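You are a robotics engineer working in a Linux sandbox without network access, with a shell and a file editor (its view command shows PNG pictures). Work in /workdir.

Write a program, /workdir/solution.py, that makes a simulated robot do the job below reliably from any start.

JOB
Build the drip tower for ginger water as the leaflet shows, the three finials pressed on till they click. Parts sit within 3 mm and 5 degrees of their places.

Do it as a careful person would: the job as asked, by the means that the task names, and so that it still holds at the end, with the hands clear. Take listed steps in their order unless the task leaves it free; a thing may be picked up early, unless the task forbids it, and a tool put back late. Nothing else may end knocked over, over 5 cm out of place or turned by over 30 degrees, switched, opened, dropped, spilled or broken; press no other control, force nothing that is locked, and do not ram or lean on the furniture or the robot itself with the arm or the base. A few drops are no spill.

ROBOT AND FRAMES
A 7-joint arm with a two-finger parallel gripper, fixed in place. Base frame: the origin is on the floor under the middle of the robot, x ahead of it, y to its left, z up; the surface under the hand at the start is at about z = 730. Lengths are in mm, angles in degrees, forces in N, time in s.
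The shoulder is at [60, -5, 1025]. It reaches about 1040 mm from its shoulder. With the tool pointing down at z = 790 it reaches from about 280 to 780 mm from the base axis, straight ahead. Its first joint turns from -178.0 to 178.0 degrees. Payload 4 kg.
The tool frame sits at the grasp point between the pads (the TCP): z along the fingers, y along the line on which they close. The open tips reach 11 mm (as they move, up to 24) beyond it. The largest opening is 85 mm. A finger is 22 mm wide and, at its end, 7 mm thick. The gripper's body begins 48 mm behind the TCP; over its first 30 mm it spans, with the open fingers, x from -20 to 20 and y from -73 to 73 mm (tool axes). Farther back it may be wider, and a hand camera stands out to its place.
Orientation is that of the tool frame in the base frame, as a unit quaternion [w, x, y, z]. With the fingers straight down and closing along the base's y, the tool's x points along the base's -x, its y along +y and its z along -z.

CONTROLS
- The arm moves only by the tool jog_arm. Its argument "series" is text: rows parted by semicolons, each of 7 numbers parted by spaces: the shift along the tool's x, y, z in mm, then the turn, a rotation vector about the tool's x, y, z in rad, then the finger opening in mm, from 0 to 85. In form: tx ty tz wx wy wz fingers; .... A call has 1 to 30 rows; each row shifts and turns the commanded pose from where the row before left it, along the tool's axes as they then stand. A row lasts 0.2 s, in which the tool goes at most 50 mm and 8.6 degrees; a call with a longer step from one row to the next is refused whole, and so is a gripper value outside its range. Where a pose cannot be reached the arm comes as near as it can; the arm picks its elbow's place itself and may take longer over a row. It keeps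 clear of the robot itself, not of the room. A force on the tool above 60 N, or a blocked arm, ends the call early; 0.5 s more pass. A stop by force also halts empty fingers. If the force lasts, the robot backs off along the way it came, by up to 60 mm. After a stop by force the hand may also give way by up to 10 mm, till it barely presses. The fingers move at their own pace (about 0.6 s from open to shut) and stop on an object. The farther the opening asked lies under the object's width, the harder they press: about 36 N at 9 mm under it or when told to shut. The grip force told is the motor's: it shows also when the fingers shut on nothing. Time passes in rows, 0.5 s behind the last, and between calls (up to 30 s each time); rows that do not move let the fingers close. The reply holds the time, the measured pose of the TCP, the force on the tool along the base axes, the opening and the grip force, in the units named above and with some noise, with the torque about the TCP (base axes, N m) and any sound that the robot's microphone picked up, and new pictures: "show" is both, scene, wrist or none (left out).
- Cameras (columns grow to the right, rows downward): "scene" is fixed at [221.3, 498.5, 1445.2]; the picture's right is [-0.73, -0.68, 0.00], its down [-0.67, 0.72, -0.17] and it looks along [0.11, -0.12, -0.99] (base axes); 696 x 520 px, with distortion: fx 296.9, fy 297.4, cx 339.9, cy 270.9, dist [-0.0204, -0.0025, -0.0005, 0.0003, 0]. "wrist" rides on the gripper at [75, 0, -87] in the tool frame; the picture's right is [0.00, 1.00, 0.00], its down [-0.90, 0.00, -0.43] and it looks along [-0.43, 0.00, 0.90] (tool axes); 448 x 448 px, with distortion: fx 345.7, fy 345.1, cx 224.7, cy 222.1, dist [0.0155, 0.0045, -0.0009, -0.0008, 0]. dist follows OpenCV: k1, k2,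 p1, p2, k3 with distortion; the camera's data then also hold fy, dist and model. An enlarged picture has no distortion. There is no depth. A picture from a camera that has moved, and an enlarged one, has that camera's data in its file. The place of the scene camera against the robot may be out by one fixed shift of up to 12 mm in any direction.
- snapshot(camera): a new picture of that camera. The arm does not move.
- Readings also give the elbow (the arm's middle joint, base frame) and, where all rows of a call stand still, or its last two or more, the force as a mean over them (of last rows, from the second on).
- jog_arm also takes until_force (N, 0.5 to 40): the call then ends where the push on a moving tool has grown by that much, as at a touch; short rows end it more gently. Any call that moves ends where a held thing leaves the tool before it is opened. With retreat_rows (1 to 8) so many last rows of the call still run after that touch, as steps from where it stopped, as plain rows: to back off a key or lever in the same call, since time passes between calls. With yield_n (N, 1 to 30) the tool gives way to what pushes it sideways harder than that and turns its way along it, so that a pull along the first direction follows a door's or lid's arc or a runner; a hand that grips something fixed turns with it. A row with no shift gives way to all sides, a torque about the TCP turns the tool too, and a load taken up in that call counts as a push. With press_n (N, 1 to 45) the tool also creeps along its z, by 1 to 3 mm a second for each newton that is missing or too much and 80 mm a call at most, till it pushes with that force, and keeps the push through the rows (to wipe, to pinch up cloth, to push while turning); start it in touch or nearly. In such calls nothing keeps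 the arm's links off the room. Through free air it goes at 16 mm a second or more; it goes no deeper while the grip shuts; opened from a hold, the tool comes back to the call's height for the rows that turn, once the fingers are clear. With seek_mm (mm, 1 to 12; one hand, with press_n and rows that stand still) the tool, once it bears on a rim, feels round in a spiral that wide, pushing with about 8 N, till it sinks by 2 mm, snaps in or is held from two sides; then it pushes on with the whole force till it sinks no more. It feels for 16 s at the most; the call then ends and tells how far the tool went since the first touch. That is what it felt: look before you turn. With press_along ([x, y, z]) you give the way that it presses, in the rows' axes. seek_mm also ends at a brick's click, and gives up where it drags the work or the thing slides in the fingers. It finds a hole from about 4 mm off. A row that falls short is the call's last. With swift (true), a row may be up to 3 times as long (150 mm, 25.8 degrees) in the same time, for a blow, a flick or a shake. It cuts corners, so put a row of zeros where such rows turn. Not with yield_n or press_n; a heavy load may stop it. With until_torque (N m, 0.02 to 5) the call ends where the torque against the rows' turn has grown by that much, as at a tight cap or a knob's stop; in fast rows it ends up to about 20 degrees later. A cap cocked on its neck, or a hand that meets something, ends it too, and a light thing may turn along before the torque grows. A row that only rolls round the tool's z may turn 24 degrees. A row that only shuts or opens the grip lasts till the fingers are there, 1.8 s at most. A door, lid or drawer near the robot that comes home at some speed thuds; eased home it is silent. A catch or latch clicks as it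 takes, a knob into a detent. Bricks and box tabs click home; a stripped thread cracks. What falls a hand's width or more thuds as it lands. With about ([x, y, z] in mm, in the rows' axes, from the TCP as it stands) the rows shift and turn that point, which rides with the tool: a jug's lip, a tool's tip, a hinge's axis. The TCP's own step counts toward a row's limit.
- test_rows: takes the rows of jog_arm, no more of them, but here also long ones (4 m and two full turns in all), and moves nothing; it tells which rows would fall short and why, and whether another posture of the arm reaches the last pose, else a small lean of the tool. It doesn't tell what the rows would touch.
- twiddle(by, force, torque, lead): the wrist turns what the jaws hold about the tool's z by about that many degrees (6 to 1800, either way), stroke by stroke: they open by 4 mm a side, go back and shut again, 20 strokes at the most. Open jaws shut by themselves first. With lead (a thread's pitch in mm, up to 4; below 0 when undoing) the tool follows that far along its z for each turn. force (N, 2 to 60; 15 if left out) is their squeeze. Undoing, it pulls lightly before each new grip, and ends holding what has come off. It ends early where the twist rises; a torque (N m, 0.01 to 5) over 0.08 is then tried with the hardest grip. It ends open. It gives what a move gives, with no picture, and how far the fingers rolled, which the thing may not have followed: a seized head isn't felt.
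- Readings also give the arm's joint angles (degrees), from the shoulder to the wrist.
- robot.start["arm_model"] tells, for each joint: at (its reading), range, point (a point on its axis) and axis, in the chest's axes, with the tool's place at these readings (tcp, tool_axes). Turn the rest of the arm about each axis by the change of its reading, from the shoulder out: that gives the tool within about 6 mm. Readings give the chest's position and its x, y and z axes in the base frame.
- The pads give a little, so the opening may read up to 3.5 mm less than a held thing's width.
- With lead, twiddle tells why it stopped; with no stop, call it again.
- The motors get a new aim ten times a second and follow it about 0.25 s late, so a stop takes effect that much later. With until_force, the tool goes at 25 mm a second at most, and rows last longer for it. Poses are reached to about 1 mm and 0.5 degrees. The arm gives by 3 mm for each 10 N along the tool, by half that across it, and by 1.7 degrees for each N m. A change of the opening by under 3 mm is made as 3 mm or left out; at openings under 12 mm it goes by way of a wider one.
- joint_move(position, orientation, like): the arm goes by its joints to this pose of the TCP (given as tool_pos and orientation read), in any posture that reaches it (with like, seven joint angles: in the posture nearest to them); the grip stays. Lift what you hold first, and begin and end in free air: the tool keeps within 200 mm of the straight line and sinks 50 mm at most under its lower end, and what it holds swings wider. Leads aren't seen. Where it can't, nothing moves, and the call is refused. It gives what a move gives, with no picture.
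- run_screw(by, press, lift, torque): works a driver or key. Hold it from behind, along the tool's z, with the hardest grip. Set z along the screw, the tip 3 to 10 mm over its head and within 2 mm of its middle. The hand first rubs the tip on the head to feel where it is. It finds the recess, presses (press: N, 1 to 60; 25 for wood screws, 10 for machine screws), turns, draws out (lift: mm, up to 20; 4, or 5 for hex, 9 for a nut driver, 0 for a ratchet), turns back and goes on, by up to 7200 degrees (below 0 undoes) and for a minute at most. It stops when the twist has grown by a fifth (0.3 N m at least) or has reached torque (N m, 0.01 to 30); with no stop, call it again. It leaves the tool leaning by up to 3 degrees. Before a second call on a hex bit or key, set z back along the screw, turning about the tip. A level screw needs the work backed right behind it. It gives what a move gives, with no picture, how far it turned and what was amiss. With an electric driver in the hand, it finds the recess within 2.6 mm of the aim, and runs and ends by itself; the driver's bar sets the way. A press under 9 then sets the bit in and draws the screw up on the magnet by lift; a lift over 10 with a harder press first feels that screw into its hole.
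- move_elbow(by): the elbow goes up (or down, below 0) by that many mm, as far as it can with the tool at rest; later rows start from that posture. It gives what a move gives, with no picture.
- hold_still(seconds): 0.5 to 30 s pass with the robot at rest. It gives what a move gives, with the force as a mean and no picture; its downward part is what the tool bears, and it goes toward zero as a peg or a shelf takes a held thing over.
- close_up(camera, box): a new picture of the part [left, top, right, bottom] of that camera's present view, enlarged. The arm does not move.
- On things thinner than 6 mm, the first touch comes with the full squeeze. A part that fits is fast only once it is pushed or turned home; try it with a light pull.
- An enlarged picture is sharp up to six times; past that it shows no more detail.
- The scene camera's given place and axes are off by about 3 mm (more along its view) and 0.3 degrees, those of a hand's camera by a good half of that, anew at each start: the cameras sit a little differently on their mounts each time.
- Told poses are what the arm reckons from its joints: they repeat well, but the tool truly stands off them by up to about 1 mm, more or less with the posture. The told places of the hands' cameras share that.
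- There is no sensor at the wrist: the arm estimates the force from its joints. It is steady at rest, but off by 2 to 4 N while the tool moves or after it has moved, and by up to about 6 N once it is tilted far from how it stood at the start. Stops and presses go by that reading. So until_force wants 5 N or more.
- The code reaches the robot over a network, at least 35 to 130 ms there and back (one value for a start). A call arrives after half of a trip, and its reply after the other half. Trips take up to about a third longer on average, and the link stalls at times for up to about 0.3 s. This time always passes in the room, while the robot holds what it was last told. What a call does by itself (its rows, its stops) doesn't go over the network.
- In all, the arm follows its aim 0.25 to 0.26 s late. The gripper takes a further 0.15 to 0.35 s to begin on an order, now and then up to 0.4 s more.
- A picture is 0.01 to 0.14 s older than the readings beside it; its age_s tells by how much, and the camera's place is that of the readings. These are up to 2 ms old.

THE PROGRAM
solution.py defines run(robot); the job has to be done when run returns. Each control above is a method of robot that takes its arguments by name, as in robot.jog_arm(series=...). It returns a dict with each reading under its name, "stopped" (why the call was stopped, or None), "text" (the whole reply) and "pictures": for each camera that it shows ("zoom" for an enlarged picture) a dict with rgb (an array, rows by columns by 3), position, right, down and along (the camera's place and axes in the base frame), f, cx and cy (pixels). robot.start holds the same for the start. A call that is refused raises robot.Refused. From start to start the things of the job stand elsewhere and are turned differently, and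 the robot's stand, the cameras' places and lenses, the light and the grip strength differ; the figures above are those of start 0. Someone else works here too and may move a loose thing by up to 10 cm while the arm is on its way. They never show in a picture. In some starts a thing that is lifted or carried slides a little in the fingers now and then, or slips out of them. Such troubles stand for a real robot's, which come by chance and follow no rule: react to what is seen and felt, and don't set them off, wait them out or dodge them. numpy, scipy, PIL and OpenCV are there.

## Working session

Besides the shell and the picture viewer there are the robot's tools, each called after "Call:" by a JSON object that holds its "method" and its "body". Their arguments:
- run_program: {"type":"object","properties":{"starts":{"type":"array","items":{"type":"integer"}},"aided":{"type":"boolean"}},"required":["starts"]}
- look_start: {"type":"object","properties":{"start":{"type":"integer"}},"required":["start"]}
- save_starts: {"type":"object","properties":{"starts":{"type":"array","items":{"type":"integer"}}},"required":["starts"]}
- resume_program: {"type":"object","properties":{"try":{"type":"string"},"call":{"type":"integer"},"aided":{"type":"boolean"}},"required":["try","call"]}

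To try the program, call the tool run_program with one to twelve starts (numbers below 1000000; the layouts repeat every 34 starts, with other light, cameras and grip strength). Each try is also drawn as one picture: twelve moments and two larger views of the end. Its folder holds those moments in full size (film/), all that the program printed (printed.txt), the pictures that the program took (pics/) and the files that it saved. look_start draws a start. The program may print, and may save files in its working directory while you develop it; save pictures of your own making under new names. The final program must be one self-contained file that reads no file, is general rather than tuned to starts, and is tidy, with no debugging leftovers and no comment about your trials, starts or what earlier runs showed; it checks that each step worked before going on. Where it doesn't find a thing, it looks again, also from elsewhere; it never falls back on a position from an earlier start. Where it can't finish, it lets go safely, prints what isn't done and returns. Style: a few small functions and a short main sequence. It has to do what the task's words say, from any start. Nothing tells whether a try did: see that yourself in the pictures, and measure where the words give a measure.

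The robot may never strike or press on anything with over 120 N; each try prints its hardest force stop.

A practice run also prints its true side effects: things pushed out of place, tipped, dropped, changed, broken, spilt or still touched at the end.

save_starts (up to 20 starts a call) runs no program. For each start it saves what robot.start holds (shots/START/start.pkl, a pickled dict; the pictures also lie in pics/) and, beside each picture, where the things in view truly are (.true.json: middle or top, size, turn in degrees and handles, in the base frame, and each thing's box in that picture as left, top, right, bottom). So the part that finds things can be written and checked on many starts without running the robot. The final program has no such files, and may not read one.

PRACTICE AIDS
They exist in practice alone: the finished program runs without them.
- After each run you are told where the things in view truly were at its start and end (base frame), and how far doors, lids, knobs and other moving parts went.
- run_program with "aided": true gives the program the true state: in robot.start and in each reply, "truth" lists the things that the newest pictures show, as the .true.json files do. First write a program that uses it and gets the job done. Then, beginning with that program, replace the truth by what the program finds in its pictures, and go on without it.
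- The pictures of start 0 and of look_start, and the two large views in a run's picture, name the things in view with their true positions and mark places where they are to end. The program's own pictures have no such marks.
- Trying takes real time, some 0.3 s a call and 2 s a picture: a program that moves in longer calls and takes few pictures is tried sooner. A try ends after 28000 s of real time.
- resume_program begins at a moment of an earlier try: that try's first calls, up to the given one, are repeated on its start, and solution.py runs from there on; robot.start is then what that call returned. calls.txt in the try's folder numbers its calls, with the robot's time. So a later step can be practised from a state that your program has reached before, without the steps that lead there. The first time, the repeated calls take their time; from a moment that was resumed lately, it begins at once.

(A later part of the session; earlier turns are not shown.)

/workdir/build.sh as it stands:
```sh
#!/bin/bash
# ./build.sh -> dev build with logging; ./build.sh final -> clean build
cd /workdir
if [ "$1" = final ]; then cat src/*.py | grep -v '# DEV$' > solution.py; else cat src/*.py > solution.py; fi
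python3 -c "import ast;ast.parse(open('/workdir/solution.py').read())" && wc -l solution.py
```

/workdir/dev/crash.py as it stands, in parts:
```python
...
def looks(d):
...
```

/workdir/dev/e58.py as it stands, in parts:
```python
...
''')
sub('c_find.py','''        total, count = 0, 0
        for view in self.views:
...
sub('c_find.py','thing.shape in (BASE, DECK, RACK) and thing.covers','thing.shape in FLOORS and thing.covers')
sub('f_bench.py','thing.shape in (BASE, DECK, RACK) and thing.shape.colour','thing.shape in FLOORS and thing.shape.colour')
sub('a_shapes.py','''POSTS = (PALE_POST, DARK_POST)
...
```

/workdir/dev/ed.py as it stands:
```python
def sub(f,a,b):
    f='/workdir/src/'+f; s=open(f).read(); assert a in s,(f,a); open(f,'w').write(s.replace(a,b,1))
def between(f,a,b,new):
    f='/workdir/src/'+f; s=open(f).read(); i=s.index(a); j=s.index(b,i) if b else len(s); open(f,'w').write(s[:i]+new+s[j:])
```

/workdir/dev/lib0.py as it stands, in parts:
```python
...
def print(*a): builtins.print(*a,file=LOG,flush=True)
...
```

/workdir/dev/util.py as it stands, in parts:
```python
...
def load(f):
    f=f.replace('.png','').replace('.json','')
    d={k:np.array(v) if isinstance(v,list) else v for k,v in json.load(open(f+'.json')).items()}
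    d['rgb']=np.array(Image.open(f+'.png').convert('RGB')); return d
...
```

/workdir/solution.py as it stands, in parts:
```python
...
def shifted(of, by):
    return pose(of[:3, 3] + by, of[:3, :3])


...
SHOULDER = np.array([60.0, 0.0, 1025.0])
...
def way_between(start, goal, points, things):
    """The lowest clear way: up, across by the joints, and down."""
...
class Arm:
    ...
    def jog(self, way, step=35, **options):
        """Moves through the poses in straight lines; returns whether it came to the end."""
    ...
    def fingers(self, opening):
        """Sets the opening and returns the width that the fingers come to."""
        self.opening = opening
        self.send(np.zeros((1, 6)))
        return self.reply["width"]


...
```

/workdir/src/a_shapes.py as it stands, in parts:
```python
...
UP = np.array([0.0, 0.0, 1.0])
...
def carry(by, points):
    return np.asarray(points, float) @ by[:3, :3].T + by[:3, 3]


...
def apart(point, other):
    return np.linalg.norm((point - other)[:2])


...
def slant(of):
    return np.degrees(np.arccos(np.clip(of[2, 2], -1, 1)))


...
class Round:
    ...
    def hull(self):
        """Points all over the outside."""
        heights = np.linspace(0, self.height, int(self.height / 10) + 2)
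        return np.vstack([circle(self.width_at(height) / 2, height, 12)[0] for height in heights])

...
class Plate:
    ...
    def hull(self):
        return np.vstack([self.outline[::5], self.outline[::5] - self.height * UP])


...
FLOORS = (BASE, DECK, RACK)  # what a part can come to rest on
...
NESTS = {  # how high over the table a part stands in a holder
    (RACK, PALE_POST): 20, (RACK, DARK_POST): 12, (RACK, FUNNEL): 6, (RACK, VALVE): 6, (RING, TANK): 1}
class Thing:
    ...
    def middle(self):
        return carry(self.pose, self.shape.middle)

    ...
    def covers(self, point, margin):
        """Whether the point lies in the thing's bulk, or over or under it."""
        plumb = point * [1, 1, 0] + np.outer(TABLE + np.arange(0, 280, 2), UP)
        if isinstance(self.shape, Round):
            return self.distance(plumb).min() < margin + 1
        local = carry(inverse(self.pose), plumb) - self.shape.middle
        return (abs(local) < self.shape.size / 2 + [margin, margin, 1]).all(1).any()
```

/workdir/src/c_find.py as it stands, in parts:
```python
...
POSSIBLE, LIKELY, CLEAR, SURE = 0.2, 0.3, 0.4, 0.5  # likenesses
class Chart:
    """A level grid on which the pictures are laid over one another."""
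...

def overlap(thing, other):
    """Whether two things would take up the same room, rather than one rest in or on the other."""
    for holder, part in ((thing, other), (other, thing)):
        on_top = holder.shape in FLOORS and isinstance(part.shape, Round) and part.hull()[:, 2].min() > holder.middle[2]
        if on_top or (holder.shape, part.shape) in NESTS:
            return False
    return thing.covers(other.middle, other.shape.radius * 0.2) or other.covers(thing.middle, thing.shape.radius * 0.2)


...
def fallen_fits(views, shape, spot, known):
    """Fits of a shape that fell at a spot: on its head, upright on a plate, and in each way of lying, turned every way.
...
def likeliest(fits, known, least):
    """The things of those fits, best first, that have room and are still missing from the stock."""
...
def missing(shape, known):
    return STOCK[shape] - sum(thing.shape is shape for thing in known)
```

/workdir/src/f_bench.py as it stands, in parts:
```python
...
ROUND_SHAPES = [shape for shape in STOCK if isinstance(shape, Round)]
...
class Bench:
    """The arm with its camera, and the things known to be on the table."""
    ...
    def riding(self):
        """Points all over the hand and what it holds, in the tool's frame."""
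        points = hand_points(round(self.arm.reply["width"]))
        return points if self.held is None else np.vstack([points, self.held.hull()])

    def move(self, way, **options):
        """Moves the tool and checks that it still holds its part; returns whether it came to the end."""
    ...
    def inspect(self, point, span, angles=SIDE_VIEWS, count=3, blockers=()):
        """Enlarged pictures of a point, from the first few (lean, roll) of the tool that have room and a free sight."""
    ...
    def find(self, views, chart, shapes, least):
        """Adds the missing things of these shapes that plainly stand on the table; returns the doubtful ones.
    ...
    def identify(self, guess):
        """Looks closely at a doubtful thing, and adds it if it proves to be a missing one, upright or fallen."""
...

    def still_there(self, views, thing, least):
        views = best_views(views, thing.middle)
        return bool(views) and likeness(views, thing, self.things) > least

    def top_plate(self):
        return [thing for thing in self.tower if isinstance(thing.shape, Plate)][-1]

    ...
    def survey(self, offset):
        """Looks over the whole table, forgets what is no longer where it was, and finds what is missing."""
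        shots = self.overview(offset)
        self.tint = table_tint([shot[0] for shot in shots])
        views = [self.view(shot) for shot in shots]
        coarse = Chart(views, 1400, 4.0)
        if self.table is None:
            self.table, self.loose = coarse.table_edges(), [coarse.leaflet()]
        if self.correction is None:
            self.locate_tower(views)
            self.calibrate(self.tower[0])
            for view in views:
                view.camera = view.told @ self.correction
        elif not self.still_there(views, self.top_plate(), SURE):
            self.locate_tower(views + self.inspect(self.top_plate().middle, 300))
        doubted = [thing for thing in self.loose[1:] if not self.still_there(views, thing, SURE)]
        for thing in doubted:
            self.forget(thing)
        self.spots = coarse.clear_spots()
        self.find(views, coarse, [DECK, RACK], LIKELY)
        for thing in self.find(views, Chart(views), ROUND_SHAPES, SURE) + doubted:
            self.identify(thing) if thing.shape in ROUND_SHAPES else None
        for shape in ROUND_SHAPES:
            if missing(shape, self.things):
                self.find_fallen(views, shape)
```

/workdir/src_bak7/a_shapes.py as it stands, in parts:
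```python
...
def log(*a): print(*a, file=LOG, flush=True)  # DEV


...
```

View /workdir/m872.png

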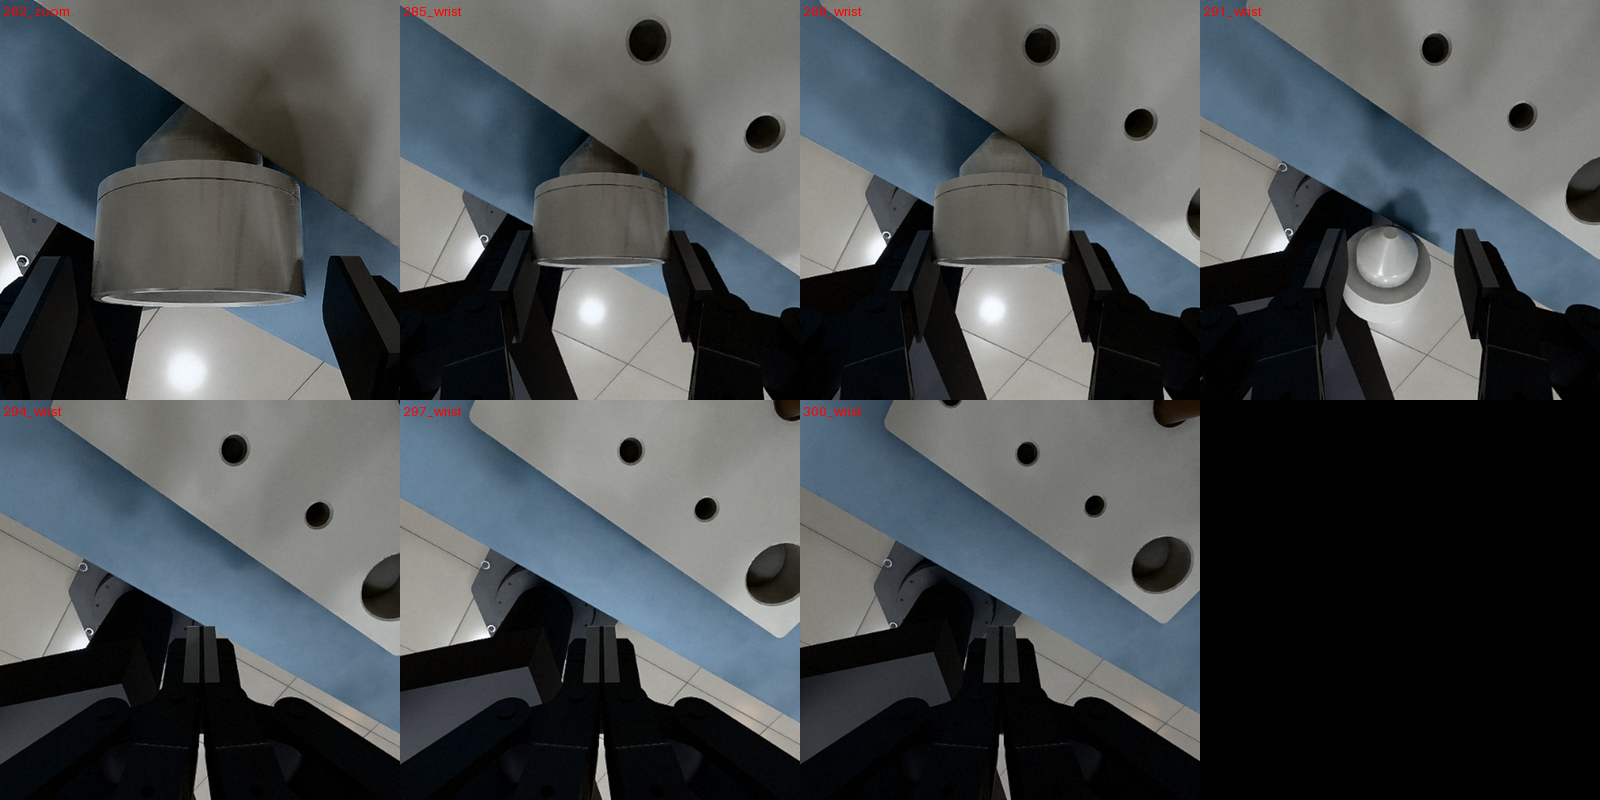

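```bash
cd /workdir && python3 - <<'E'
import glob,re,pickle,sys,numpy as np,os
for f in sorted(glob.glob('runs/*/log.txt')):
    d=os.path.dirname(f); L=open(f).read().split('\n')
    if any('INJECT' in l for l in L): continue
    pick=None
    for i,l in enumerate(L):
        if l.startswith('pick'): pick=l
        if l.startswith('TROUBLE') and 'slipped' in l:
            try:
                lk=pickle.load(open(d+'/looks.pkl','rb')); base=lk[-1]['tower'][0][2][:2,3]
            except Exception as e: base=np.array([np.nan]*2)
            p=np.array(re.findall(r'\[(.*?)\]',l)[0].split(),float); q=np.array(re.findall(r'\[(.*?)\]',pick)[0].split(),float)
            print(d[5:],l[12:].split(' slipped')[0],'from pick %.0f'%np.linalg.norm((p-q)[:2]),'to tower %.0f'%np.linalg.norm(p[:2]-base),'z %.0f'%p[2])
E
cat dev/crash.py
```

```text
from data import *
np.set_printoptions(precision=1,suppress=True,linewidth=170)
SH={s.name:s for s in [*STOCK,LEAFLET]}
def un(v):
    if isinstance(v,tuple) and v and isinstance(v[0],str) and v[0]=='T': return Thing(SH[v[1]],v[2])
    if isinstance(v,list): return [un(x) for x in v]
    if isinstance(v,dict): return {k:un(x) for k,x in v.items()}
    return v
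def crash(d,k=0): return {n:un(l) for n,l in pickle.load(open(d+f'/crash{k}.pkl','rb'))}

from util import load
import json
def rundir(s,k=-1): return sorted(glob.glob(f'/workdir/runs/*_start{s}'))[k]
def looks(d):
    L=un(pickle.load(open(d+'/looks.pkl','rb')))
    J=[(f,json.load(open(f))) for f in sorted(glob.glob(d+'/pics/*.json')) if 'true' not in f and 'scene' not in f]
    k=0
    for l in L:
        p=l['told'][:3,3]+l['offset']
        e=[np.linalg.norm(np.array(j['position'])-p)+abs(j['cx']-l['lens'][0,2])+abs(j['cy']-l['lens'][1,2])+abs(j['f']-l['lens'][0,0])+1e-4*i+(i<k)*0.3 for i,(f,j) in enumerate(J)]
        k=int(np.argmin(e)); l['file']=J[k][0]; k+=1
    return L
def view_of(l,corr=None): return View(load(l['file']),l['at'],l['width'],l['tint'],l['offset'],l['correction'] if corr is None else corr)
def surveys(d):
    """groups of wrist views of a run"""
    try: l=un(pickle.load(open(d+'/looks.pkl','rb')))[-1]
    except Exception: l=None
    fs=sorted(glob.glob(d+'/pics/*_wrist.png'),key=lambda f:int(f.split('/')[-1].split('_')[0]))[1:]
    ns=[int(f.split('/')[-1].split('_')[0]) for f in fs]
    groups=[[]]
    for i,f in enumerate(fs):
        if i and ns[i]-ns[i-1]>7: groups.append([])
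        groups[-1].append(f)
    if l: mount=inverse(l['at'])@l['told']; off,corr=l['offset'],l['correction']
    else: mount=pose(CAMERA,np.c_[[0,1,0],[-.9,0,-.43],[-.43,0,.9]]); off,corr=np.zeros(3),None
    def mk(g):
        P=[load(f) for f in g]; tint=table_tint(P); V=[]
        for p in P:
            told=pose(p['position']-off,Rotation.from_matrix(np.c_[p['right'],p['down'],p['along']]).as_matrix())
            V.append(View(p,told@np.linalg.inv(mount),85,tint,off,corr))
        return V
    return [lambda g=g:mk(g) for g in groups]Traceback (most recent call last):
  File "<stdin>", line 12, in <module>
    return _compile(pattern, flags).findall(string)
           ~~~~~~~~~~~~~~~~~~~~~~~~~~~~~~~~^^^^^^^^
TypeError: expected string or bytes-like object, got 'NoneType'
```

```bash
cd /workdir && python3 - <<'E'
import glob,re,pickle,sys,numpy as np,os
for f in sorted(glob.glob('runs/*/log.txt')):
    d=os.path.dirname(f); L=open(f).read().split('\n')
    if any('INJECT' in l for l in L): continue
    pick=None
    for i,l in enumerate(L):
        if l.startswith('pick'): pick=l
        if l.startswith('TROUBLE') and 'slipped' in l and pick:
            try:
                lk=pickle.load(open(d+'/looks.pkl','rb')); base=lk[-1]['tower'][0][2][:2,3]
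            except Exception as e: base=np.array([np.nan]*2)
            try:
                p=np.array(re.findall(r'\[(.*?)\]',l)[0].split(),float); q=np.array(re.findall(r'\[(.*?)\]',pick)[0].split(),float)
                print(d[5:],l[12:].split(' slipped')[0],'from pick %.0f'%np.linalg.norm((p-q)[:2]),'to tower %.0f'%np.linalg.norm(p[:2]-base),'z %.0f'%p[2])
            except Exception: print(d,l)
E
cat dev/data.py dev/util.py | head -60
```

```text
027_start4 ginger basket from pick 5 to tower 144 z 930
027_start8 finial from pick 15 to tower 232 z 936
028_start4 finial from pick 2 to tower 288 z 838
028_start7 finial from pick 4 to tower 283 z 862
028_start7 finial from pick 9 to tower 275 z 793
031_start4 tank from pick 27 to tower 309 z 798
033_start21 valve from pick 2 to tower 192 z 974
034_start24 valve from pick 1 to tower 183 z 888
034_start24 lid from pick 1 to tower 278 z 963
034_start27 finial from pick 1 to tower 180 z 937
034_start29 ginger basket from pick 229 to tower 261 z 965
037_start102 deck from pick 28 to tower 261 z 789
037_start174 finial from pick 1 to tower 243 z 862
037_start244 finial from pick 1 to tower 232 z 861
037_start244 valve from pick 1 to tower 148 z 953
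037_start85 deck from pick 42 to tower 702 z 834
038_start340 deck from pick 30 to tower 482 z 967
038_start410 carafe from pick 237 to tower 15 z 865
039_start451 deck from pick 44 to tower 457 z 773
039_start451 valve from pick 2 to tower 269 z 808
039_start486 lemon peel basket from pick 94 to tower 263 z 963
039_start486 deck from pick 44 to tower 489 z 778
040_start426 valve from pick 4 to tower 529 z 889
import sys,pickle,glob,time
sys.path.insert(0,'/workdir/dev')
for f in sorted(glob.glob('/workdir/src/*.py')): exec(compile(open(f).read(),f,'exec'))
from PIL import Image
from util import hcat
def toolpose(t,q): return pose(t,Rotation.from_quat([*q[1:],q[0]]).as_matrix())
def dataset(s,corr=np.eye(4),run='011'):
    I=pickle.load(open(f'/workdir/runs/{run}_start{s}/idx.pkl','rb'));T=pickle.load(open(f'/workdir/runs/{run}_start{s}/truth.pkl','rb'))
    tint=table_tint([i[1] for i in I if i[0]=='survey'])
    V=[]; off=np.median([p["position"]-carry(toolpose(t,q),CAMERA) for _,p,t,q,w in I],0)
    for tag,p,t,q,w in I:
        v=View(p,toolpose(t,q),w,tint,off,corr); v.tag=tag; v.tool=toolpose(t,q); V.append(v)
    return V,T
def draw(v,things,k=1,others=(),crop=None,size=None):
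    im=cv2.resize((v.rgb*(0.5+0.5*v.free[...,None])).clip(0,255).astype('u1'),None,fx=k,fy=k,interpolation=cv2.INTER_CUBIC)
    for t in things:
        P,_=outline(v,[t],others)
        for x,y in (v.project(P)+.5)*k-.5: 
            if 0<=x<im.shape[1]-1 and 0<=y<im.shape[0]-1: im[int(y+.5),int(x+.5)]=(255,0,0) if t.shape.colour not in('magenta','wood') else (0,255,0)
    im=Image.fromarray(im)
    if crop:
        c=v.project(things[0].middle)*k; h=crop/v.pixel_size(things[0].middle)*k; im=im.crop([int(a) for a in (c[0]-h,c[1]-h,c[0]+h,c[1]+h)])
    if size: im=im.resize((size,size),Image.LANCZOS)
    return im
import json,glob,numpy as np,cv2
from PIL import Image,ImageDraw
def load(f):
    f=f.replace('.png','').replace('.json','')
    d={k:np.array(v) if isinstance(v,list) else v for k,v in json.load(open(f+'.json')).items()}
    d['rgb']=np.array(Image.open(f+'.png').convert('RGB')); return d
def proj(p,X):
    d=np.asarray(X,float)-p['position']
    z=d@p['along'];x=d@p['right']/z;y=d@p['down']/z
    if 'dist' in p:
        k1,k2,p1,p2,k3=p['dist'];r=x*x+y*y;f=1+k1*r+k2*r*r+k3*r**3
        x,y=x*f+2*p1*x*y+p2*(r+2*x*x),y*f+p1*(r+2*y*y)+2*p2*x*y
    return np.stack([x*p['f']+p['cx'],y*p.get('fy',p['f'])+p['cy']],-1)
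def plane(p,O,u,v,ur,vr,s,grid=10,gain=1.0):
    i,j=np.meshgrid(np.arange(int((ur[1]-ur[0])*s)),np.arange(int((vr[1]-vr[0])*s)))
    X=np.array(O)+(ur[0]+i/s)[...,None]*u+(vr[1]-j/s)[...,None]*v
    im=cv2.remap(p['rgb'],proj(p,X).astype('f4'),None,cv2.INTER_CUBIC)
    im=Image.fromarray((255*(im/255.)**(1/gain)).astype('u1')); D=ImageDraw.Draw(im,'RGBA')
    for a in range(int(np.ceil(ur[0]/grid))*grid,int(ur[1]),grid):
        D.line([(a-ur[0])*s,0,(a-ur[0])*s,im.height],fill=(255,255,255,60)); D.text(((a-ur[0])*s+2,0),str(a),fill='red')
    for a in range(int(np.ceil(vr[0]/grid))*grid,int(vr[1]),grid):
        D.line([0,(vr[1]-a)*s,im.width,(vr[1]-a)*s],fill=(255,255,255,60)); D.text((0,(vr[1]-a)*s-10),str(a),fill='red')
    return im
def side(p,O,ur,vr,s,**k):
    d=np.array(O)-p['position']; u=np.array([d[1],-d[0],0]); u/=np.linalg.norm(u)
    return plane(p,O,u,np.array([0,0,1.]),ur,vr,s,**k)
def hcat(ims,out,W=1800):
    x=y=h=0;pos=[]
    for i in ims:
        if x+i.width>W: x=0;y+=h;h=0
        pos.append((x,y));x+=i.width+4;h=max(h,i.height+4)
    m=Image.new('RGB',(max(p[0]+i.width for p,i in zip(pos,ims)),y+h))
    for p,i in zip(pos,ims): m.paste(i,p)
    m.save(out)
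```

```bash
cd /workdir && cp -r src src_bak8 && cd dev && python3 - <<'E'
from ed import *
between('c_find.py','def overlap(thing, other):','    return thing.covers(other.middle','''def overlap(thing, other):
    """Whether two things would take up the same room, rather than one rest in, on or over the other."""
    for holder, part in ((thing, other), (other, thing)):
        level = holder.middle[2] if holder.shape in FLOORS else holder.hull()[:, 2].max()
        if (holder.shape, part.shape) in NESTS or (isinstance(part.shape, Round) and part.hull()[:, 2].min() > level):
            return False
''')
sub('f_bench.py','''    def still_there(self''','''    def find_on_tower(self, shape):
        """Tries the shape all over the tower's highest plate, and looks closely at where it fits best."""
        plate = self.top_plate()
        views = self.inspect(plate.middle + 20 * UP, 130)
        spots = carry(plate.pose, list(product((-54, -18, 18, 54), (-48, -16, 16, 48), [0])))
        fits = [fit for spot in spots for fit in fallen_fits(views, shape, spot, self.things)]
        log("  on tower", *("%.2f %s t%.0f|" % (s, t.middle.round(), slant(t.pose)) for s, t in sorted(fits, key=lambda f: -f[0])[:5]))  # DEV
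        for guess in likeliest(fits, self.things, POSSIBLE):
            self.identify(guess)

    def still_there(self''')
sub('f_bench.py','''        for thing in self.find(views, Chart(views), ROUND_SHAPES, SURE) + doubted:
''','''        doubted = self.find(views, Chart(views), ROUND_SHAPES, SURE) + doubted
        for shape, place in self.last_seen.items():
            if shape in ROUND_SHAPES and missing(shape, self.things) and apart(place, self.top_plate().middle) < 130:
                self.find_on_tower(shape)
        for thing in doubted:
''')
E
cd .. && ./build.sh && grep -n "def hull" -A4 src/a_shapes.py
```

```text
1670 solution.py
140:    def hull(self):
141-        """Points all over the outside."""
142-        heights = np.linspace(0, self.height, int(self.height / 10) + 2)
143-        return np.vstack([circle(self.width_at(height) / 2, height, 12)[0] for height in heights])
144-
--
197:    def hull(self):
198-        return np.vstack([self.outline[::5], self.outline[::5] - self.height * UP])
199-
200-
201-def basket(name, colour, top):
--
277:    def hull(self):
278-        return carry(self.pose, self.shape.hull())
279-
280-    def moved(self, by):
281-        return Thing(self.shape, by @ self.pose)
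```

```bash
cd /workdir/dev && python3 - <<'E'
from ed import *
sub('f_bench.py','''        for shape, place in self.last_seen.items():
            if shape in ROUND_SHAPES and missing(shape, self.things) and apart(place, self.top_plate().middle) < 130:
''','''        for shape in ROUND_SHAPES:
            if missing(shape, self.things) and apart(self.last_seen.get(shape, SHOULDER), self.top_plate().middle) < 130:
''')
E
cat > inject2.py <<'E'
import os, random
SETS = [(6, 9, 14, 17), (7, 10, 15, 17), (8, 11, 14, 19), (6, 7, 16, 17)]
travel0, STATE = Bench.travel, {}
def travel1(self, goal):
    if "todo" not in STATE:
        seed = int(abs(self.robot.start["pictures"]["wrist"]["rgb"].astype(int).sum()))
        STATE["rng"] = random.Random(seed)
        STATE["todo"] = set(SETS[seed % 4])
        log("INJECT", STATE["todo"], os.getcwd())
    number = len(self.tower) - 1
    if self.held is not None and number in STATE["todo"] and apart(goal[:3, 3], self.tower[0].middle) < 110:
        STATE["todo"].remove(number)
        up, across, down = way_between(self.arm.aim, goal, self.riding(), self.things)
        self.arm.jog(up[1:] + across[1:-3])
        plate = self.top_plate()
        end = across[-1]
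        ways = [carry(plate.pose, [x, y, 0]) for x, y in ((45, 25), (-45, 25), (38, 38), (-38, 38), (0, -50), (48, 0), (-48, 0))]
        spot = min(ways, key=lambda w: apart(w, across[0][:3, 3]) + STATE["rng"].uniform(0, 60))
        end = shifted(end, (spot - carry(end, self.held.middle)) * [1, 1, 0])
        self.arm.jog([end])
        self.arm.fingers(self.held.hold.opening); self.arm.fingers(0)
        log("DROPPED", self.held.shape.name, self.arm.at[:3, 3], "plate", plate.middle)
        self.move([self.arm.aim])
    travel0(self, goal)
Bench.travel = travel1
ATTEMPTS = 3
E
cd .. && ./build.sh && cat dev/inject2.py >> solution.py && python3 -c "import ast;ast.parse(open('/workdir/solution.py').read())"
```

```text
1670 solution.py
```

Call:
{"method": "run_program", "body": {"starts": [977,1012,1047,907]}}

```text
start 977: the program ran to its end; ended at 1775 s after 1137 calls; force stops 0; side effects: none; picture: runs/044_start977/film.png
truly, at the start (base frame, mm): tower base middle [495.0, -185.0, 741.0], turned -90.0 degrees; pale post middle [313.0, 173.0, 811.0], turned -88.0 degrees; dark post middle [375.0, 175.0, 814.0], turned -88.0 degrees; pale post middle [314.0, 123.0, 811.0], turned -88.0 degrees; dark post middle [376.0, 125.0, 814.0], turned -88.0 degrees; pale post middle [316.0, 73.0, 811.0], turned -88.0 degrees; dark post middle [378.0, 75.0, 814.0], turned -88.0 degrees; tower deck middle [570.0, 212.0, 748.0], turned -136.0 degrees; tower deck middle [545.0, 24.0, 748.0], turned -98.0 degrees; ginger basket middle [484.0, -612.0, 747.0], turned 178.0 degrees; cumin basket middle [507.0, -525.0, 743.0], turned -79.0 degrees; lemon peel basket middle [345.0, -600.0, 743.0], turned 40.0 degrees; carafe middle [334.0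, -286.0, 761.0], turned 53.0 degrees; drip funnel middle [326.0, -189.0, 758.0], turned -149.0 degrees; filter disc middle [335.0, -396.0, 738.0], turned 91.0 degrees; drip valve middle [608.0, -100.0, 754.0], turned -14.0 degrees
truly, at the end (base frame, mm): tower base middle [495.0, -185.0, 741.0], turned -90.0 degrees; pale post middle [541.0, -186.0, 799.0], turned -149.0 degrees; dark post middle [540.0, -186.0, 921.0], turned -144.0 degrees; pale post middle [451.0, -133.0, 799.0], turned -149.0 degrees; dark post middle [451.0, -134.0, 921.0], turned -149.0 degrees; dark post middle [450.0, -238.0, 921.0], turned -135.0 degrees; tower deck middle [496.0, -186.0, 977.0], turned -90.0 degrees; tower deck middle [496.0, -186.0, 843.0], turned -90.0 degrees; ginger basket middle [482.0, -186.0, 888.0], turned -153.0 degrees; cumin basket middle [481.0, -186.0, 912.0], turned 11.0 degrees; lemon peel basket middle [481.0, -186.0, 932.0], turned -11.0 degrees; carafe middle [481.0, -186.0, 779.0], turned 68.0 degrees; drip funnel middle [481.0, -186.0, 849.0], turned -150.0 degrees; drip valve middle [481.0, -186.0, 979.0], turned 155.0 degrees; water tank middle [480.0, -186.0, 1026.0], turned 62.0 degrees; tank lid middle [481.0, -187.0, 1071.0], turned -116.0 degrees
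Trouble: the filter disc slipped out of the fingers.
Trouble: the cumin basket is not where it was.
Trouble: the lemon peel basket slipped out of the fingers.
Trouble: the finial slipped out of the fingers.
Trouble: the finial slipped out of the fingers.
Trouble: the valve slipped out of the fingers.
The drip tower is built.

start 1012: the program ran to its end; ended at 2434 s after 1379 calls; force stops 0; side effects: none; picture: runs/044_start1012/film.png
truly, at the start (base frame, mm): tower base middle [456.0, 253.0, 741.0], turned -134.0 degrees; pale post middle [164.0, 369.0, 811.0], turned -47.0 degrees; dark post middle [209.0, 412.0, 814.0], turned -47.0 degrees; pale post middle [198.0, 333.0, 811.0], turned -47.0 degrees; dark post middle [243.0, 376.0, 814.0], turned -47.0 degrees; pale post middle [233.0, 297.0, 811.0], turned -47.0 degrees; dark post middle [278.0, 339.0, 814.0], turned -47.0 degrees; tower deck middle [77.0, 494.0, 736.0], turned 33.0 degrees; tower deck middle [337.0, 618.0, 748.0], turned -45.0 degrees; ginger basket middle [549.0, 24.0, 747.0], turned -50.0 degrees; cumin basket middle [450.0, 14.0, 743.0], turned -140.0 degrees; lemon peel basket middle [674.0, -42.0, 743.0], turned -10.0 degrees; carafe middle [644.0, -145.0, 761.0], turned 53.0 degrees; drip funnel middle [394.0, 107.0, 758.0], turned -35.0 degrees; filter disc middle [803.0, -130.0, 738.0], turned -70.0 degrees; drip valve middle [184.0, 257.0, 749.0], turned 72.0 degrees
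truly, at the end (base frame, mm): tower base middle [456.0, 253.0, 741.0], turned -134.0 degrees; pale post middle [489.0, 222.0, 799.0], turned -105.0 degrees; dark post middle [489.0, 222.0, 921.0], turned -105.0 degrees; pale post middle [388.0, 246.0, 799.0], turned -75.0 degrees; dark post middle [389.0, 246.0, 921.0], turned -76.0 degrees; tower deck middle [457.0, 252.0, 843.0], turned -134.0 degrees; tower deck middle [457.0, 253.0, 977.0], turned -134.0 degrees; ginger basket middle [446.0, 263.0, 888.0], turned -19.0 degrees; cumin basket middle [446.0, 263.0, 912.0], turned -108.0 degrees; lemon peel basket middle [446.0, 263.0, 932.0], turned -21.0 degrees; carafe middle [446.0, 264.0, 779.0], turned 99.0 degrees; drip funnel middle [447.0, 264.0, 849.0], turned -19.0 degrees; drip valve middle [447.0, 263.0, 979.0], turned -74.0 degrees; water tank middle [447.0, 263.0, 1027.0], turned 115.0 degrees; tank lid middle [446.0, 262.0, 1071.0], turned 52.0 degrees; finial middle [389.0, 246.0, 994.0], turned 160.0 degrees
Trouble: the filter disc slipped out of the fingers.
Trouble: the lemon peel basket slipped out of the fingers.
Trouble: the deck cannot be set down as it is held.
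Trouble: the deck slipped out of the fingers.
Trouble: the finial slipped out of the fingers.
Trouble: the valve slipped out of the fingers.
Trouble: the valve slipped out of the fingers.
The drip tower is built.

start 1047: the program ran to its end; ended at 1806 s after 1098 calls; force stops 0; side effects: none; picture: runs/044_start1047/film.png
truly, at the start (base frame, mm): tower base middle [483.0, -277.0, 741.0], turned -88.0 degrees; pale post middle [343.0, 37.0, 811.0], turned -89.0 degrees; dark post middle [405.0, 38.0, 814.0], turned -89.0 degrees; pale post middle [344.0, -13.0, 811.0], turned -89.0 degrees; dark post middle [406.0, -12.0, 814.0], turned -89.0 degrees; pale post middle [345.0, -63.0, 811.0], turned -89.0 degrees; dark post middle [407.0, -62.0, 814.0], turned -89.0 degrees; tower deck middle [579.0, 97.0, 748.0], turned -174.0 degrees; tower deck middle [568.0, -88.0, 748.0], turned -92.0 degrees; ginger basket middle [410.0, -549.0, 747.0], turned -32.0 degrees; cumin basket middle [368.0, -753.0, 743.0], turned 147.0 degrees; lemon peel basket middle [522.0, -662.0, 743.0], turned -132.0 degrees; carafe middle [308.0, -430.0, 761.0], turned -72.0 degrees; drip funnel middle [320.0, -317.0, 758.0], turned 170.0 degrees; filter disc middle [318.0, -555.0, 738.0], turned 13.0 degrees; drip valve middle [234.0, -245.0, 754.0], turned 59.0 degrees
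truly, at the end (base frame, mm): tower base middle [483.0, -277.0, 741.0], turned -88.0 degrees; pale post middle [437.0, -227.0, 799.0], turned -162.0 degrees; dark post middle [437.0, -227.0, 921.0], turned -162.0 degrees; pale post middle [441.0, -331.0, 799.0], turned -132.0 degrees; dark post middle [441.0, -331.0, 921.0], turned -133.0 degrees; dark post middle [529.0, -276.0, 921.0], turned -72.0 degrees; tower deck middle [484.0, -278.0, 977.0], turned -88.0 degrees; tower deck middle [483.0, -277.0, 843.0], turned -88.0 degrees; ginger basket middle [468.0, -279.0, 888.0], turned 0.0 degrees; cumin basket middle [469.0, -279.0, 912.0], turned -166.0 degrees; lemon peel basket middle [470.0, -279.0, 932.0], turned -175.0 degrees; carafe middle [470.0, -278.0, 779.0], turned -40.0 degrees; drip funnel middle [468.0, -278.0, 849.0], turned -173.0 degrees; drip valve middle [470.0, -278.0, 979.0], turned 53.0 degrees; water tank middle [470.0, -278.0, 1026.0], turned 29.0 degrees; tank lid middle [470.0, -278.0, 1071.0], turned -164.0 degrees
Trouble: the filter disc slipped out of the fingers.
Trouble: the lemon peel basket is not where it was.
Trouble: the lemon peel basket slipped out of the fingers.
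Trouble: the finial slipped out of the fingers.
Trouble: the valve slipped out of the fingers.
The drip tower is built.

start 907: the program ran to its end; ended at 902 s after 487 calls; force stops 0; side effects: drip filter on the floor; picture: runs/044_start907/film.png
truly, at the start (base frame, mm): tower base middle [482.0, 234.0, 741.0], turned -45.0 degrees; pale post middle [126.0, 418.0, 811.0], turned -42.0 degrees; dark post middle [167.0, 464.0, 814.0], turned -42.0 degrees; pale post middle [163.0, 384.0, 811.0], turned -42.0 degrees; dark post middle [205.0, 431.0, 814.0], turned -42.0 degrees; pale post middle [201.0, 351.0, 811.0], turned -42.0 degrees; dark post middle [242.0, 397.0, 814.0], turned -42.0 degrees; tower deck middle [303.0, 637.0, 743.0], turned -61.0 degrees; tower deck middle [427.0, 483.0, 746.0], turned 53.0 degrees; ginger basket middle [730.0, 119.0, 747.0], turned -112.0 degrees; cumin basket middle [710.0, 11.0, 743.0], turned -179.0 degrees; lemon peel basket middle [657.0, -91.0, 743.0], turned -107.0 degrees; carafe middle [880.0, -67.0, 761.0], turned -161.0 degrees; drip funnel middle [283.0, 199.0, 758.0], turned 175.0 degrees; filter disc middle [525.0, -68.0, 738.0], turned 15.0 degrees; drip valve middle [578.0, 77.0, 754.0], turned -23.0 degrees
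truly, at the end (base frame, mm): tower base middle [482.0, 234.0, 741.0], turned -45.0 degrees; dark post middle [167.0, 464.0, 814.0], turned -42.0 degrees; pale post middle [414.0, 239.0, 799.0], turned -102.0 degrees; dark post middle [205.0, 431.0, 814.0], turned -42.0 degrees; pale post middle [487.0, 165.0, 799.0], turned -102.0 degrees; dark post middle [242.0, 397.0, 814.0], turned -42.0 degrees; tower deck middle [483.0, 234.0, 843.0], turned -45.0 degrees; tower deck middle [427.0, 483.0, 746.0], turned 53.0 degrees; ginger basket middle [730.0, 119.0, 747.0], turned -112.0 degrees; cumin basket middle [710.0, 11.0, 743.0], turned -179.0 degrees; lemon peel basket middle [657.0, -91.0, 743.0], turned -107.0 degrees; carafe middle [471.0, 223.0, 779.0], turned -101.0 degrees; drip funnel middle [473.0, 224.0, 849.0], turned 160.0 degrees; filter disc middle [334.0, 239.0, 8.0], turned -94.0 degrees; drip valve middle [578.0, 77.0, 754.0], turned -23.0 degrees; water tank middle [459.0, 17.0, 766.0], turned -41.0 degrees
Trouble: the filter disc slipped out of the fingers.
Trouble: no filter disc is to be seen.
Trouble: no filter disc is to be seen.
Not done: still to be set are: filter disc, ginger basket, cumin basket, lemon peel basket, dark post, dark post, dark post, deck, finial, finial, finial, valve, tank, lid; only 0 of the finials clicked.
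```

```bash
cd /workdir && for s in 977 1012 1047 907; do echo "=== $s"; grep -E "^(DROPPED|TROUBLE|  on tower|  identify|pick|detour|==)" runs/044_start$s/log.txt | awk '/^DROPPED|^TROUBLE/{p=1} /^==/{p=0} p' | cut -c1-230; done
```

```text
=== 977
DROPPED filter disc [ 445.5 -186.   970.9] plate [ 495.3 -186.   843. ]
TROUBLE the filter disc slipped out of the fingers 430.1 [ 445.5 -186.   970.9]
pick filter disc [ 286.4 -221.8  738.5] tilt 16 lean 16 [-1.4  0.  34.4]
TROUBLE the cumin basket is not where it was 594.2 [ 506.4 -524.3  784.3]
  identify finial [ 257.  -215.6  741. ] finial 0.81 [ 256. -216.  741.] t0| finial 0.47 [ 256. -215.  741.] t180| finial 0.31 [ 257. -215.  740.] t90| finial 0.29 [ 255. -215.  739.] t90|
pick cumin basket [ 473.  -487.3  743. ] tilt 0 lean 0 [-0.   0.  34.1]
DROPPED lemon peel basket [ 495.2 -233.8 1022.5] plate [ 495.5 -186.   843. ]
TROUBLE the lemon peel basket slipped out of the fingers 757.1 [ 495.2 -233.8 1022.5]
  identify finial [ 389.6 -420.6  741. ] finial 0.87 [ 389. -420.  741.] t0| finial 0.48 [ 388. -420.  741.] t180| finial 0.32 [ 392. -425.  742.] t133| finial 0.29 [ 388. -418.  740.] t88|
pick lemon peel basket [ 365.8 -451.3  743. ] tilt 0 lean 0 [-0.   0.  34.1]
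DROPPED finial [ 494.5 -233.9 1085.1] plate [ 495.2 -186.2  977. ]
TROUBLE the finial slipped out of the fingers 1070.0 [ 494.5 -233.9 1085.1]
  on tower 0.72 [ 495. -234.  994.] t0| 0.72 [ 495. -234.  994.] t0| 0.48 [ 494. -233.  994.] t180| 0.48 [ 493. -233.  994.] t180| 0.34 [ 499. -237.  995.] t132|
  identify finial [ 494.9 -233.6  994. ] finial 0.76 [ 495. -234.  994.] t0| finial 0.45 [ 494. -234.  994.] t180| finial 0.31 [ 499. -237.  995.] t135| finial 0.26 [ 496. -234.  994.] t89|
pick finial [ 494.8 -233.7  994. ] tilt 0 lean 0 [-0.   0.  30.8]
TROUBLE the finial slipped out of the fingers 1271.6 [ 389.7 -419.9  844.9]
  identify finial [ 370.  -445.2  741. ] finial 0.57 [ 369. -446.  742.] t89| finial 0.40 [ 372. -441.  742.] t90| finial 0.39 [ 369. -445.  741.] t0| finial 0.33 [ 368. -443.  742.] t90|
pick finial [ 256.3 -216.1  741. ] tilt 8 lean 8 [-0.6  0.  30.9]
DROPPED valve [ 532.  -147.6 1081.2] plate [ 494.8 -186.3  977. ]
TROUBLE the valve slipped out of the fingers 1524.0 [ 532.  -147.6 1081.2]
  on tower 0.14 [ 477. -187. 1007.] t180| 0.13 [ 486. -194.  999.] t52| 0.13 [ 489. -182.  999.] t50| 0.11 [ 474. -184. 1007.] t180| 0.11 [ 522. -197. 1001.] t67|
  identify valve [609.2  -0.1 754. ] valve 0.54 [603.  -3. 749.] t72| valve 0.26 [602.  -3. 750.] t89| valve 0.21 [611.  -6. 751.] t93| valve 0.21 [608.  -1. 754.] t180|
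pick valve [602.9  -2.9 749.3] tilt 24 lean 48 [ 8.7  0.  57.9]
=== 1012
DROPPED filter disc [442.8 202.1 969.8] plate [457.7 253.1 843. ]
TROUBLE the filter disc slipped out of the fingers 490.8 [442.8 202.1 969.8]
  on tower 0.75 [445. 203. 858.] t0| 0.75 [445. 203. 858.] t0| 0.53 [459. 268. 859.] t145| 0.51 [459. 267. 859.] t145| 0.51 [459. 268. 859.] t145|
  identify filter disc [445.2 203.  857.5] filter disc 0.74 [445. 203. 858.] t0| filter disc 0.30 [444. 202. 858.] t139| filter disc 0.28 [445. 204. 856.] t138| filter disc 0.26 [442. 202. 858.] t180|
  identify valve [183.9 257.3 749.5] valve 0.57 [184. 257. 749.] t72| valve 0.26 [180. 249. 751.] t91| valve 0.24 [184. 258. 747.] t48| valve 0.21 [182. 254. 754.] t180|
pick filter disc [445.1 203.3 857.5] tilt 16 lean 16 [ 1.4  0.  34.4]
DROPPED lemon peel basket [ 443.3  201.9 1024.5] plate [456.7 252.5 843. ]
TROUBLE the lemon peel basket slipped out of the fingers 777.2 [ 443.3  201.9 1024.5]
  on tower 0.60 [444. 206. 862.] t0| 0.60 [444. 206. 862.] t0| 0.60 [444. 206. 862.] t0| 0.41 [445. 205. 862.] t180| 0.40 [444. 206. 862.] t180|
  identify lemon peel basket [443.7 205.9 862. ] lemon peel basket 0.72 [444. 206. 862.] t0| lemon peel basket 0.42 [445. 206. 862.] t180| valve 0.27 [447. 215. 867.] t51| valve 0.26 [454. 202. 867.] t50|
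  identify valve [183.9 257.3 749.4] valve 0.56 [184. 257. 749.] t72| valve 0.25 [184. 258. 746.] t48| valve 0.23 [180. 249. 750.] t92| valve 0.21 [179. 256. 749.] t75|
pick lemon peel basket [443.8 205.8 862. ] tilt 0 lean 0 [-0.   0.  34.1]
TROUBLE the deck cannot be set down as it is held 1101.9 [357.6 579.5 866. ]
TROUBLE the deck slipped out of the fingers 1104.3 [361.  575.  934.3]
  identify valve [183.9 257.3 749.1] valve 0.57 [184. 258. 750.] t72| valve 0.25 [181. 249. 750.] t92| valve 0.24 [184. 258. 747.] t48| valve 0.22 [178. 249. 754.] t180|
pick deck [311.2 596.9 749. ] tilt 0 lean 0 [-0.  29.1 20.5]
DROPPED finial [ 458.2  199.4 1086. ] plate [457.1 252.3 977. ]
TROUBLE the finial slipped out of the fingers 1256.5 [ 458.2  199.4 1086. ]
  on tower 0.27 [438. 259. 994.] t0| 0.27 [438. 259. 994.] t0| 0.23 [442. 252. 994.] t0| 0.22 [444. 252. 993.] t89| 0.21 [442. 256. 993.] t89|
  identify finial [437.9 259.3 994. ] finial 0.29 [438. 258. 994.] t0| finial 0.24 [439. 257. 994.] t180| finial 0.20 [441. 257. 993.] t89| finial 0.19 [443. 252. 994.] t131|
  identify finial [601.8 180.1 741. ] finial 0.68 [600. 181. 742.] t142| finial 0.51 [596. 176. 741.] t180| finial 0.41 [599. 181. 741.] t0| finial 0.34 [598. 180. 740.] t91|
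  identify tank [644.1 250.2 767. ] tank 0.07 [642. 265. 767.] t0| valve 0.01 [652. 244. 750.] t90| valve 0.01 [661. 230. 747.] t52| valve 0.00 [643. 240. 748.] t72|
  identify valve [183.9 257.5 749.5] valve 0.59 [184. 257. 750.] t72| valve 0.24 [181. 249. 751.] t91| valve 0.24 [184. 258. 747.] t48| tank 0.22 [187. 250. 767.] t0|
  identify tank [716. 210. 764.] tank 0.67 [707. 215. 760.] t91| tank 0.60 [722. 205. 760.] t89| tank 0.30 [703. 216. 765.] t41| tank 0.28 [711. 204. 762.] t89|
pick finial [701.8  93.4 741. ] tilt 0 lean 0 [-0.   0.  30.8]
TROUBLE the valve slipped out of the fingers 1842.7 [ 70.6 538.4 776.8]
  identify valve [102. 544. 747.] valve 0.57 [111. 538. 750.] t71| valve 0.26 [106. 537. 751.] t72| valve 0.24 [106. 551. 751.] t73| valve 0.24 [111. 538. 748.] t48|
pick valve [110.6 538.  750.2] tilt 39 lean 32 [ 4.   0.  59.6]
DROPPED valve [ 418.   284.8 1083.9] plate [458.4 252.  977. ]
TROUBLE the valve slipped out of the fingers 1958.1 [ 418.   284.8 1083.9]
  on tower 0.12 [ 435.  265. 1001.] t71| 0.11 [438. 266. 999.] t52| 0.10 [ 446.  262. 1007.] t180| 0.10 [ 439.  261. 1007.] t180| 0.09 [ 440.  258. 1005.] t88|
  identify valve [322. 298. 781.] valve 0.15 [326. 305. 781.] t75| valve 0.10 [321. 303. 784.] t93| valve 0.09 [329. 307. 788.] t180| valve 0.08 [325. 305. 760.] t0|
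  identify valve [426. 424. 747.] valve 0.09 [412. 442. 751.] t98| valve 0.06 [432. 410. 746.] t75| valve 0.03 [410. 433. 754.] t180| valve 0.02 [427. 408. 746.] t53|
  identify valve [320. 670. 747.] valve 0.62 [316. 660. 752.] t90| valve 0.22 [323. 679. 748.] t66| valve 0.21 [321. 665. 748.] t73| valve 0.21 [324. 676. 748.] t56|
detour cost 20.8 ('valve', array([ 70. , 530. , 750.9]), np.float64(90.01092331387686), False)
pick valve [315.7 660.1 752. ] tilt 6 lean 96 [10.1  0.  35.9]
  identify valve [ 70.  530.  750.9] valve 0.58 [ 71. 531. 752.] t90| valve 0.24 [ 81. 521. 751.] t91| valve 0.22 [ 86. 528. 746.] t71| valve 0.22 [ 83. 539. 747.] t70|
pick valve [ 70.5 530.5 752.4] tilt 42 lean 48 [ 8.7  0.  57.9]
=== 1047
DROPPED filter disc [ 483.7 -324.8  970.5] plate [ 483.3 -277.7  843. ]
TROUBLE the filter disc slipped out of the fingers 441.9 [ 483.7 -324.8  970.5]
  on tower 0.71 [ 486. -326.  858.] t0| 0.71 [ 486. -326.  858.] t0| 0.45 [ 480. -284.  859.] t143| 0.38 [ 481. -277.  860.] t143| 0.38 [ 481. -275.  860.] t140|
  identify filter disc [ 486.  -326.3  857.5] filter disc 0.64 [ 486. -326.  858.] t0| filter disc 0.20 [ 484. -325.  859.] t140| filter disc 0.19 [ 483. -323.  857.] t180| filter disc 0.02 [ 469. -341.  738.] t0|
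pick filter disc [ 485.8 -325.9  857.5] tilt 16 lean 16 [-1.4  0.  34.4]
TROUBLE the lemon peel basket is not where it was 701.7 [ 520.7 -662.1  785.7]
pick lemon peel basket [ 488.2 -606.9  743. ] tilt 16 lean 16 [ 0.3  0.  34.6]
DROPPED lemon peel basket [ 507.8 -320.2 1023.3] plate [ 482.1 -277.6  843. ]
TROUBLE the lemon peel basket slipped out of the fingers 819.3 [ 507.7 -320.2 1023.3]
  on tower 0.57 [ 509. -321.  862.] t0| 0.57 [ 509. -321.  862.] t0| 0.45 [ 510. -322.  862.] t180| 0.38 [ 511. -320.  862.] t180| 0.33 [ 511. -319.  862.] t0|
  identify lemon peel basket [ 509.4 -321.4  862. ] lemon peel basket 0.69 [ 509. -321.  862.] t0| lemon peel basket 0.41 [ 510. -322.  862.] t180| lemon peel basket 0.25 [ 489. -316.  743.] t0| lemon peel basket 0.15 [ 506. -335.
pick lemon peel basket [ 509.1 -321.3  862. ] tilt 0 lean 0 [-0.   0.  34.1]
DROPPED finial [ 524.  -315.  1084.8] plate [ 483.6 -278.1  977. ]
TROUBLE the finial slipped out of the fingers 1205.5 [ 524.  -315.  1084.8]
  on tower 0.73 [ 525. -315.  994.] t0| 0.73 [ 525. -315.  994.] t0| 0.73 [ 525. -315.  994.] t0| 0.73 [ 525. -315.  994.] t0| 0.55 [ 523. -314.  994.] t180|
  identify finial [ 524.7 -315.1  994. ] finial 0.83 [ 524. -315.  994.] t0| finial 0.47 [ 524. -314.  994.] t180| finial 0.33 [ 529. -318.  994.] t134| finial 0.27 [ 525. -315.  994.] t88|
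pick finial [ 576.  -433.1  741. ] tilt 0 lean 0 [-0.   0.  30.8]
DROPPED valve [ 433.6 -279.5 1080.9] plate [ 483.5 -277.4  977. ]
TROUBLE the valve slipped out of the fingers 1524.9 [ 433.6 -279.5 1080.9]
  on tower 0.56 [ 433. -279. 1007.] t0| 0.56 [ 433. -279. 1007.] t0| 0.19 [ 439. -294.  999.] t52| 0.18 [ 430. -281. 1007.] t180| 0.18 [ 430. -281. 1007.] t180|
  identify valve [ 433.3 -279.2 1007. ] valve 0.54 [ 433. -279. 1007.] t0| valve 0.20 [ 434. -281. 1007.] t180| valve 0.17 [ 449. -282. 1001.] t50| valve 0.15 [ 438. -283. 1005.] t94|
  identify lid [ 415.3 -450.5  744. ] lid 0.66 [ 414. -450.  744.] t0|
pick valve [ 433.1 -279.1 1007. ] tilt 0 lean 0 [-0.   0.  59.1]
=== 907
DROPPED filter disc [447.7 198.7 969.7] plate [482.  233.8 843. ]
TROUBLE the filter disc slipped out of the fingers 475.1 [447.7 198.8 969.7]
  on tower 0.46 [486. 228. 859.] t144| 0.46 [486. 228. 859.] t144| 0.41 [477. 238. 860.] t141| 0.40 [477. 238. 860.] t140| 0.40 [487. 226. 859.] t141|
  identify filter disc [802.9 526.6 738.5] filter disc 0.17 [784. 536. 740.] t141| filter disc 0.13 [779. 532. 738.] t180| filter disc 0.13 [786. 538. 738.] t0|
  identify filter disc [702.9 646.4 738.5] filter disc 0.13 [711. 647. 738.] t0| filter disc 0.10 [710. 629. 740.] t141| filter disc 0.08 [684. 634. 739.] t180|
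  identify filter disc [764.7 550.  738.5] filter disc 0.15 [748. 528. 740.] t141| filter disc 0.12 [763. 532. 738.] t180| filter disc 0.12 [755. 544. 738.] t0|
  identify filter disc [376. 832. 740.] filter disc 0.11 [359. 809. 740.] t138| filter disc 0.10 [353. 815. 738.] t180| filter disc 0.06 [368. 846. 739.] t0|
  identify filter disc [322. 856. 740.] filter disc 0.06 [321. 841. 738.] t0| filter disc 0.05 [323. 835. 738.] t180| filter disc 0.03 [340. 844. 740.] t137|
  identify filter disc [334. 836. 740.] filter disc 0.08 [316. 825. 740.] t143| filter disc 0.06 [324. 838. 739.] t0| filter disc 0.05 [322. 834. 738.] t180|
TROUBLE no filter disc is to be seen 728.5 [ 375.9  171.6 1017.1]
  on tower 0.43 [486. 228. 859.] t144| 0.43 [486. 228. 859.] t144| 0.41 [486. 227. 859.] t144| 0.39 [466. 237. 858.] t141| 0.36 [476. 238. 859.] t139|
  identify filter disc [735.7 592.9 738.5] filter disc 0.12 [749. 584. 739.] t0| filter disc 0.11 [725. 604. 740.] t141| filter disc 0.10 [719. 610. 739.] t180|
  identify filter disc [832.5 490.5 738.5] filter disc 0.10 [852. 507. 738.] t180| filter disc 0.07 [849. 475. 740.] t141| filter disc 0.06 [818. 483. 739.] t0|
  identify filter disc [692.6 652.9 738.5] filter disc 0.08 [709. 663. 739.] t0| filter disc 0.07 [708. 652. 738.] t180| filter disc 0.07 [712. 653. 740.] t139|
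TROUBLE no filter disc is to be seen 893.6 [588.9 545.9 951.6]
```

```bash
cd /workdir && ./build.sh final && cp solution.py final_v2.py && diff final_v1.py final_v2.py; grep -n "DEV\|log(\|open(\|pickle\|truth" solution.py; awk 'length>125' solution.py | wc -l; md5sum solution.py; python3 -c "
import importlib.util as u; s=u.spec_from_file_location('s','solution.py'); m=u.module_from_spec(s); s.loader.exec_module(m); print('imports ok', callable(m.run))"
```

```text
1629 solution.py
666c666
<     """Whether two things would take up the same room, rather than one rest in or on the other."""
---
>     """Whether two things would take up the same room, rather than one rest in, on or over the other."""
668,669c668,669
<         on_top = holder.shape in FLOORS and isinstance(part.shape, Round) and part.hull()[:, 2].min() > holder.middle[2]
<         if on_top or (holder.shape, part.shape) in NESTS:
---
>         level = holder.middle[2] if holder.shape in FLOORS else holder.hull()[:, 2].max()
>         if (holder.shape, part.shape) in NESTS or (isinstance(part.shape, Round) and part.hull()[:, 2].min() > level):
1198a1199,1207
>     def find_on_tower(self, shape):
>         """Tries the shape all over the tower's highest plate, and looks closely at where it fits best."""
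>         plate = self.top_plate()
>         views = self.inspect(plate.middle + 20 * UP, 130)
>         spots = carry(plate.pose, list(product((-54, -18, 18, 54), (-48, -16, 16, 48), [0])))
>         fits = [fit for spot in spots for fit in fallen_fits(views, shape, spot, self.things)]
>         for guess in likeliest(fits, self.things, POSSIBLE):
>             self.identify(guess)
> 
1240c1249,1253
<         for thing in self.find(views, Chart(views), ROUND_SHAPES, SURE) + doubted:
---
>         doubted = self.find(views, Chart(views), ROUND_SHAPES, SURE) + doubted
>         for shape in ROUND_SHAPES:
>             if missing(shape, self.things) and apart(self.last_seen.get(shape, SHOULDER), self.top_plate().middle) < 130:
>                 self.find_on_tower(shape)
>         for thing in doubted:
306:    pixels = np.log(np.vstack([cv2.blur(p["rgb"], (3, 3))[::4, ::4].reshape(-1, 3) for p in pictures]) + 10.0)
307:    pixels = pixels[pixels[:, 1] > np.log(70)]
391:            red, green, blue = cv2.split(np.log(cv2.GaussianBlur(self.rgb, (0, 0), 0.7) + 10) - np.float32(self.tint))
0
d77abfd2839f81148cd56a6b61d32864  solution.py
imports ok True
```

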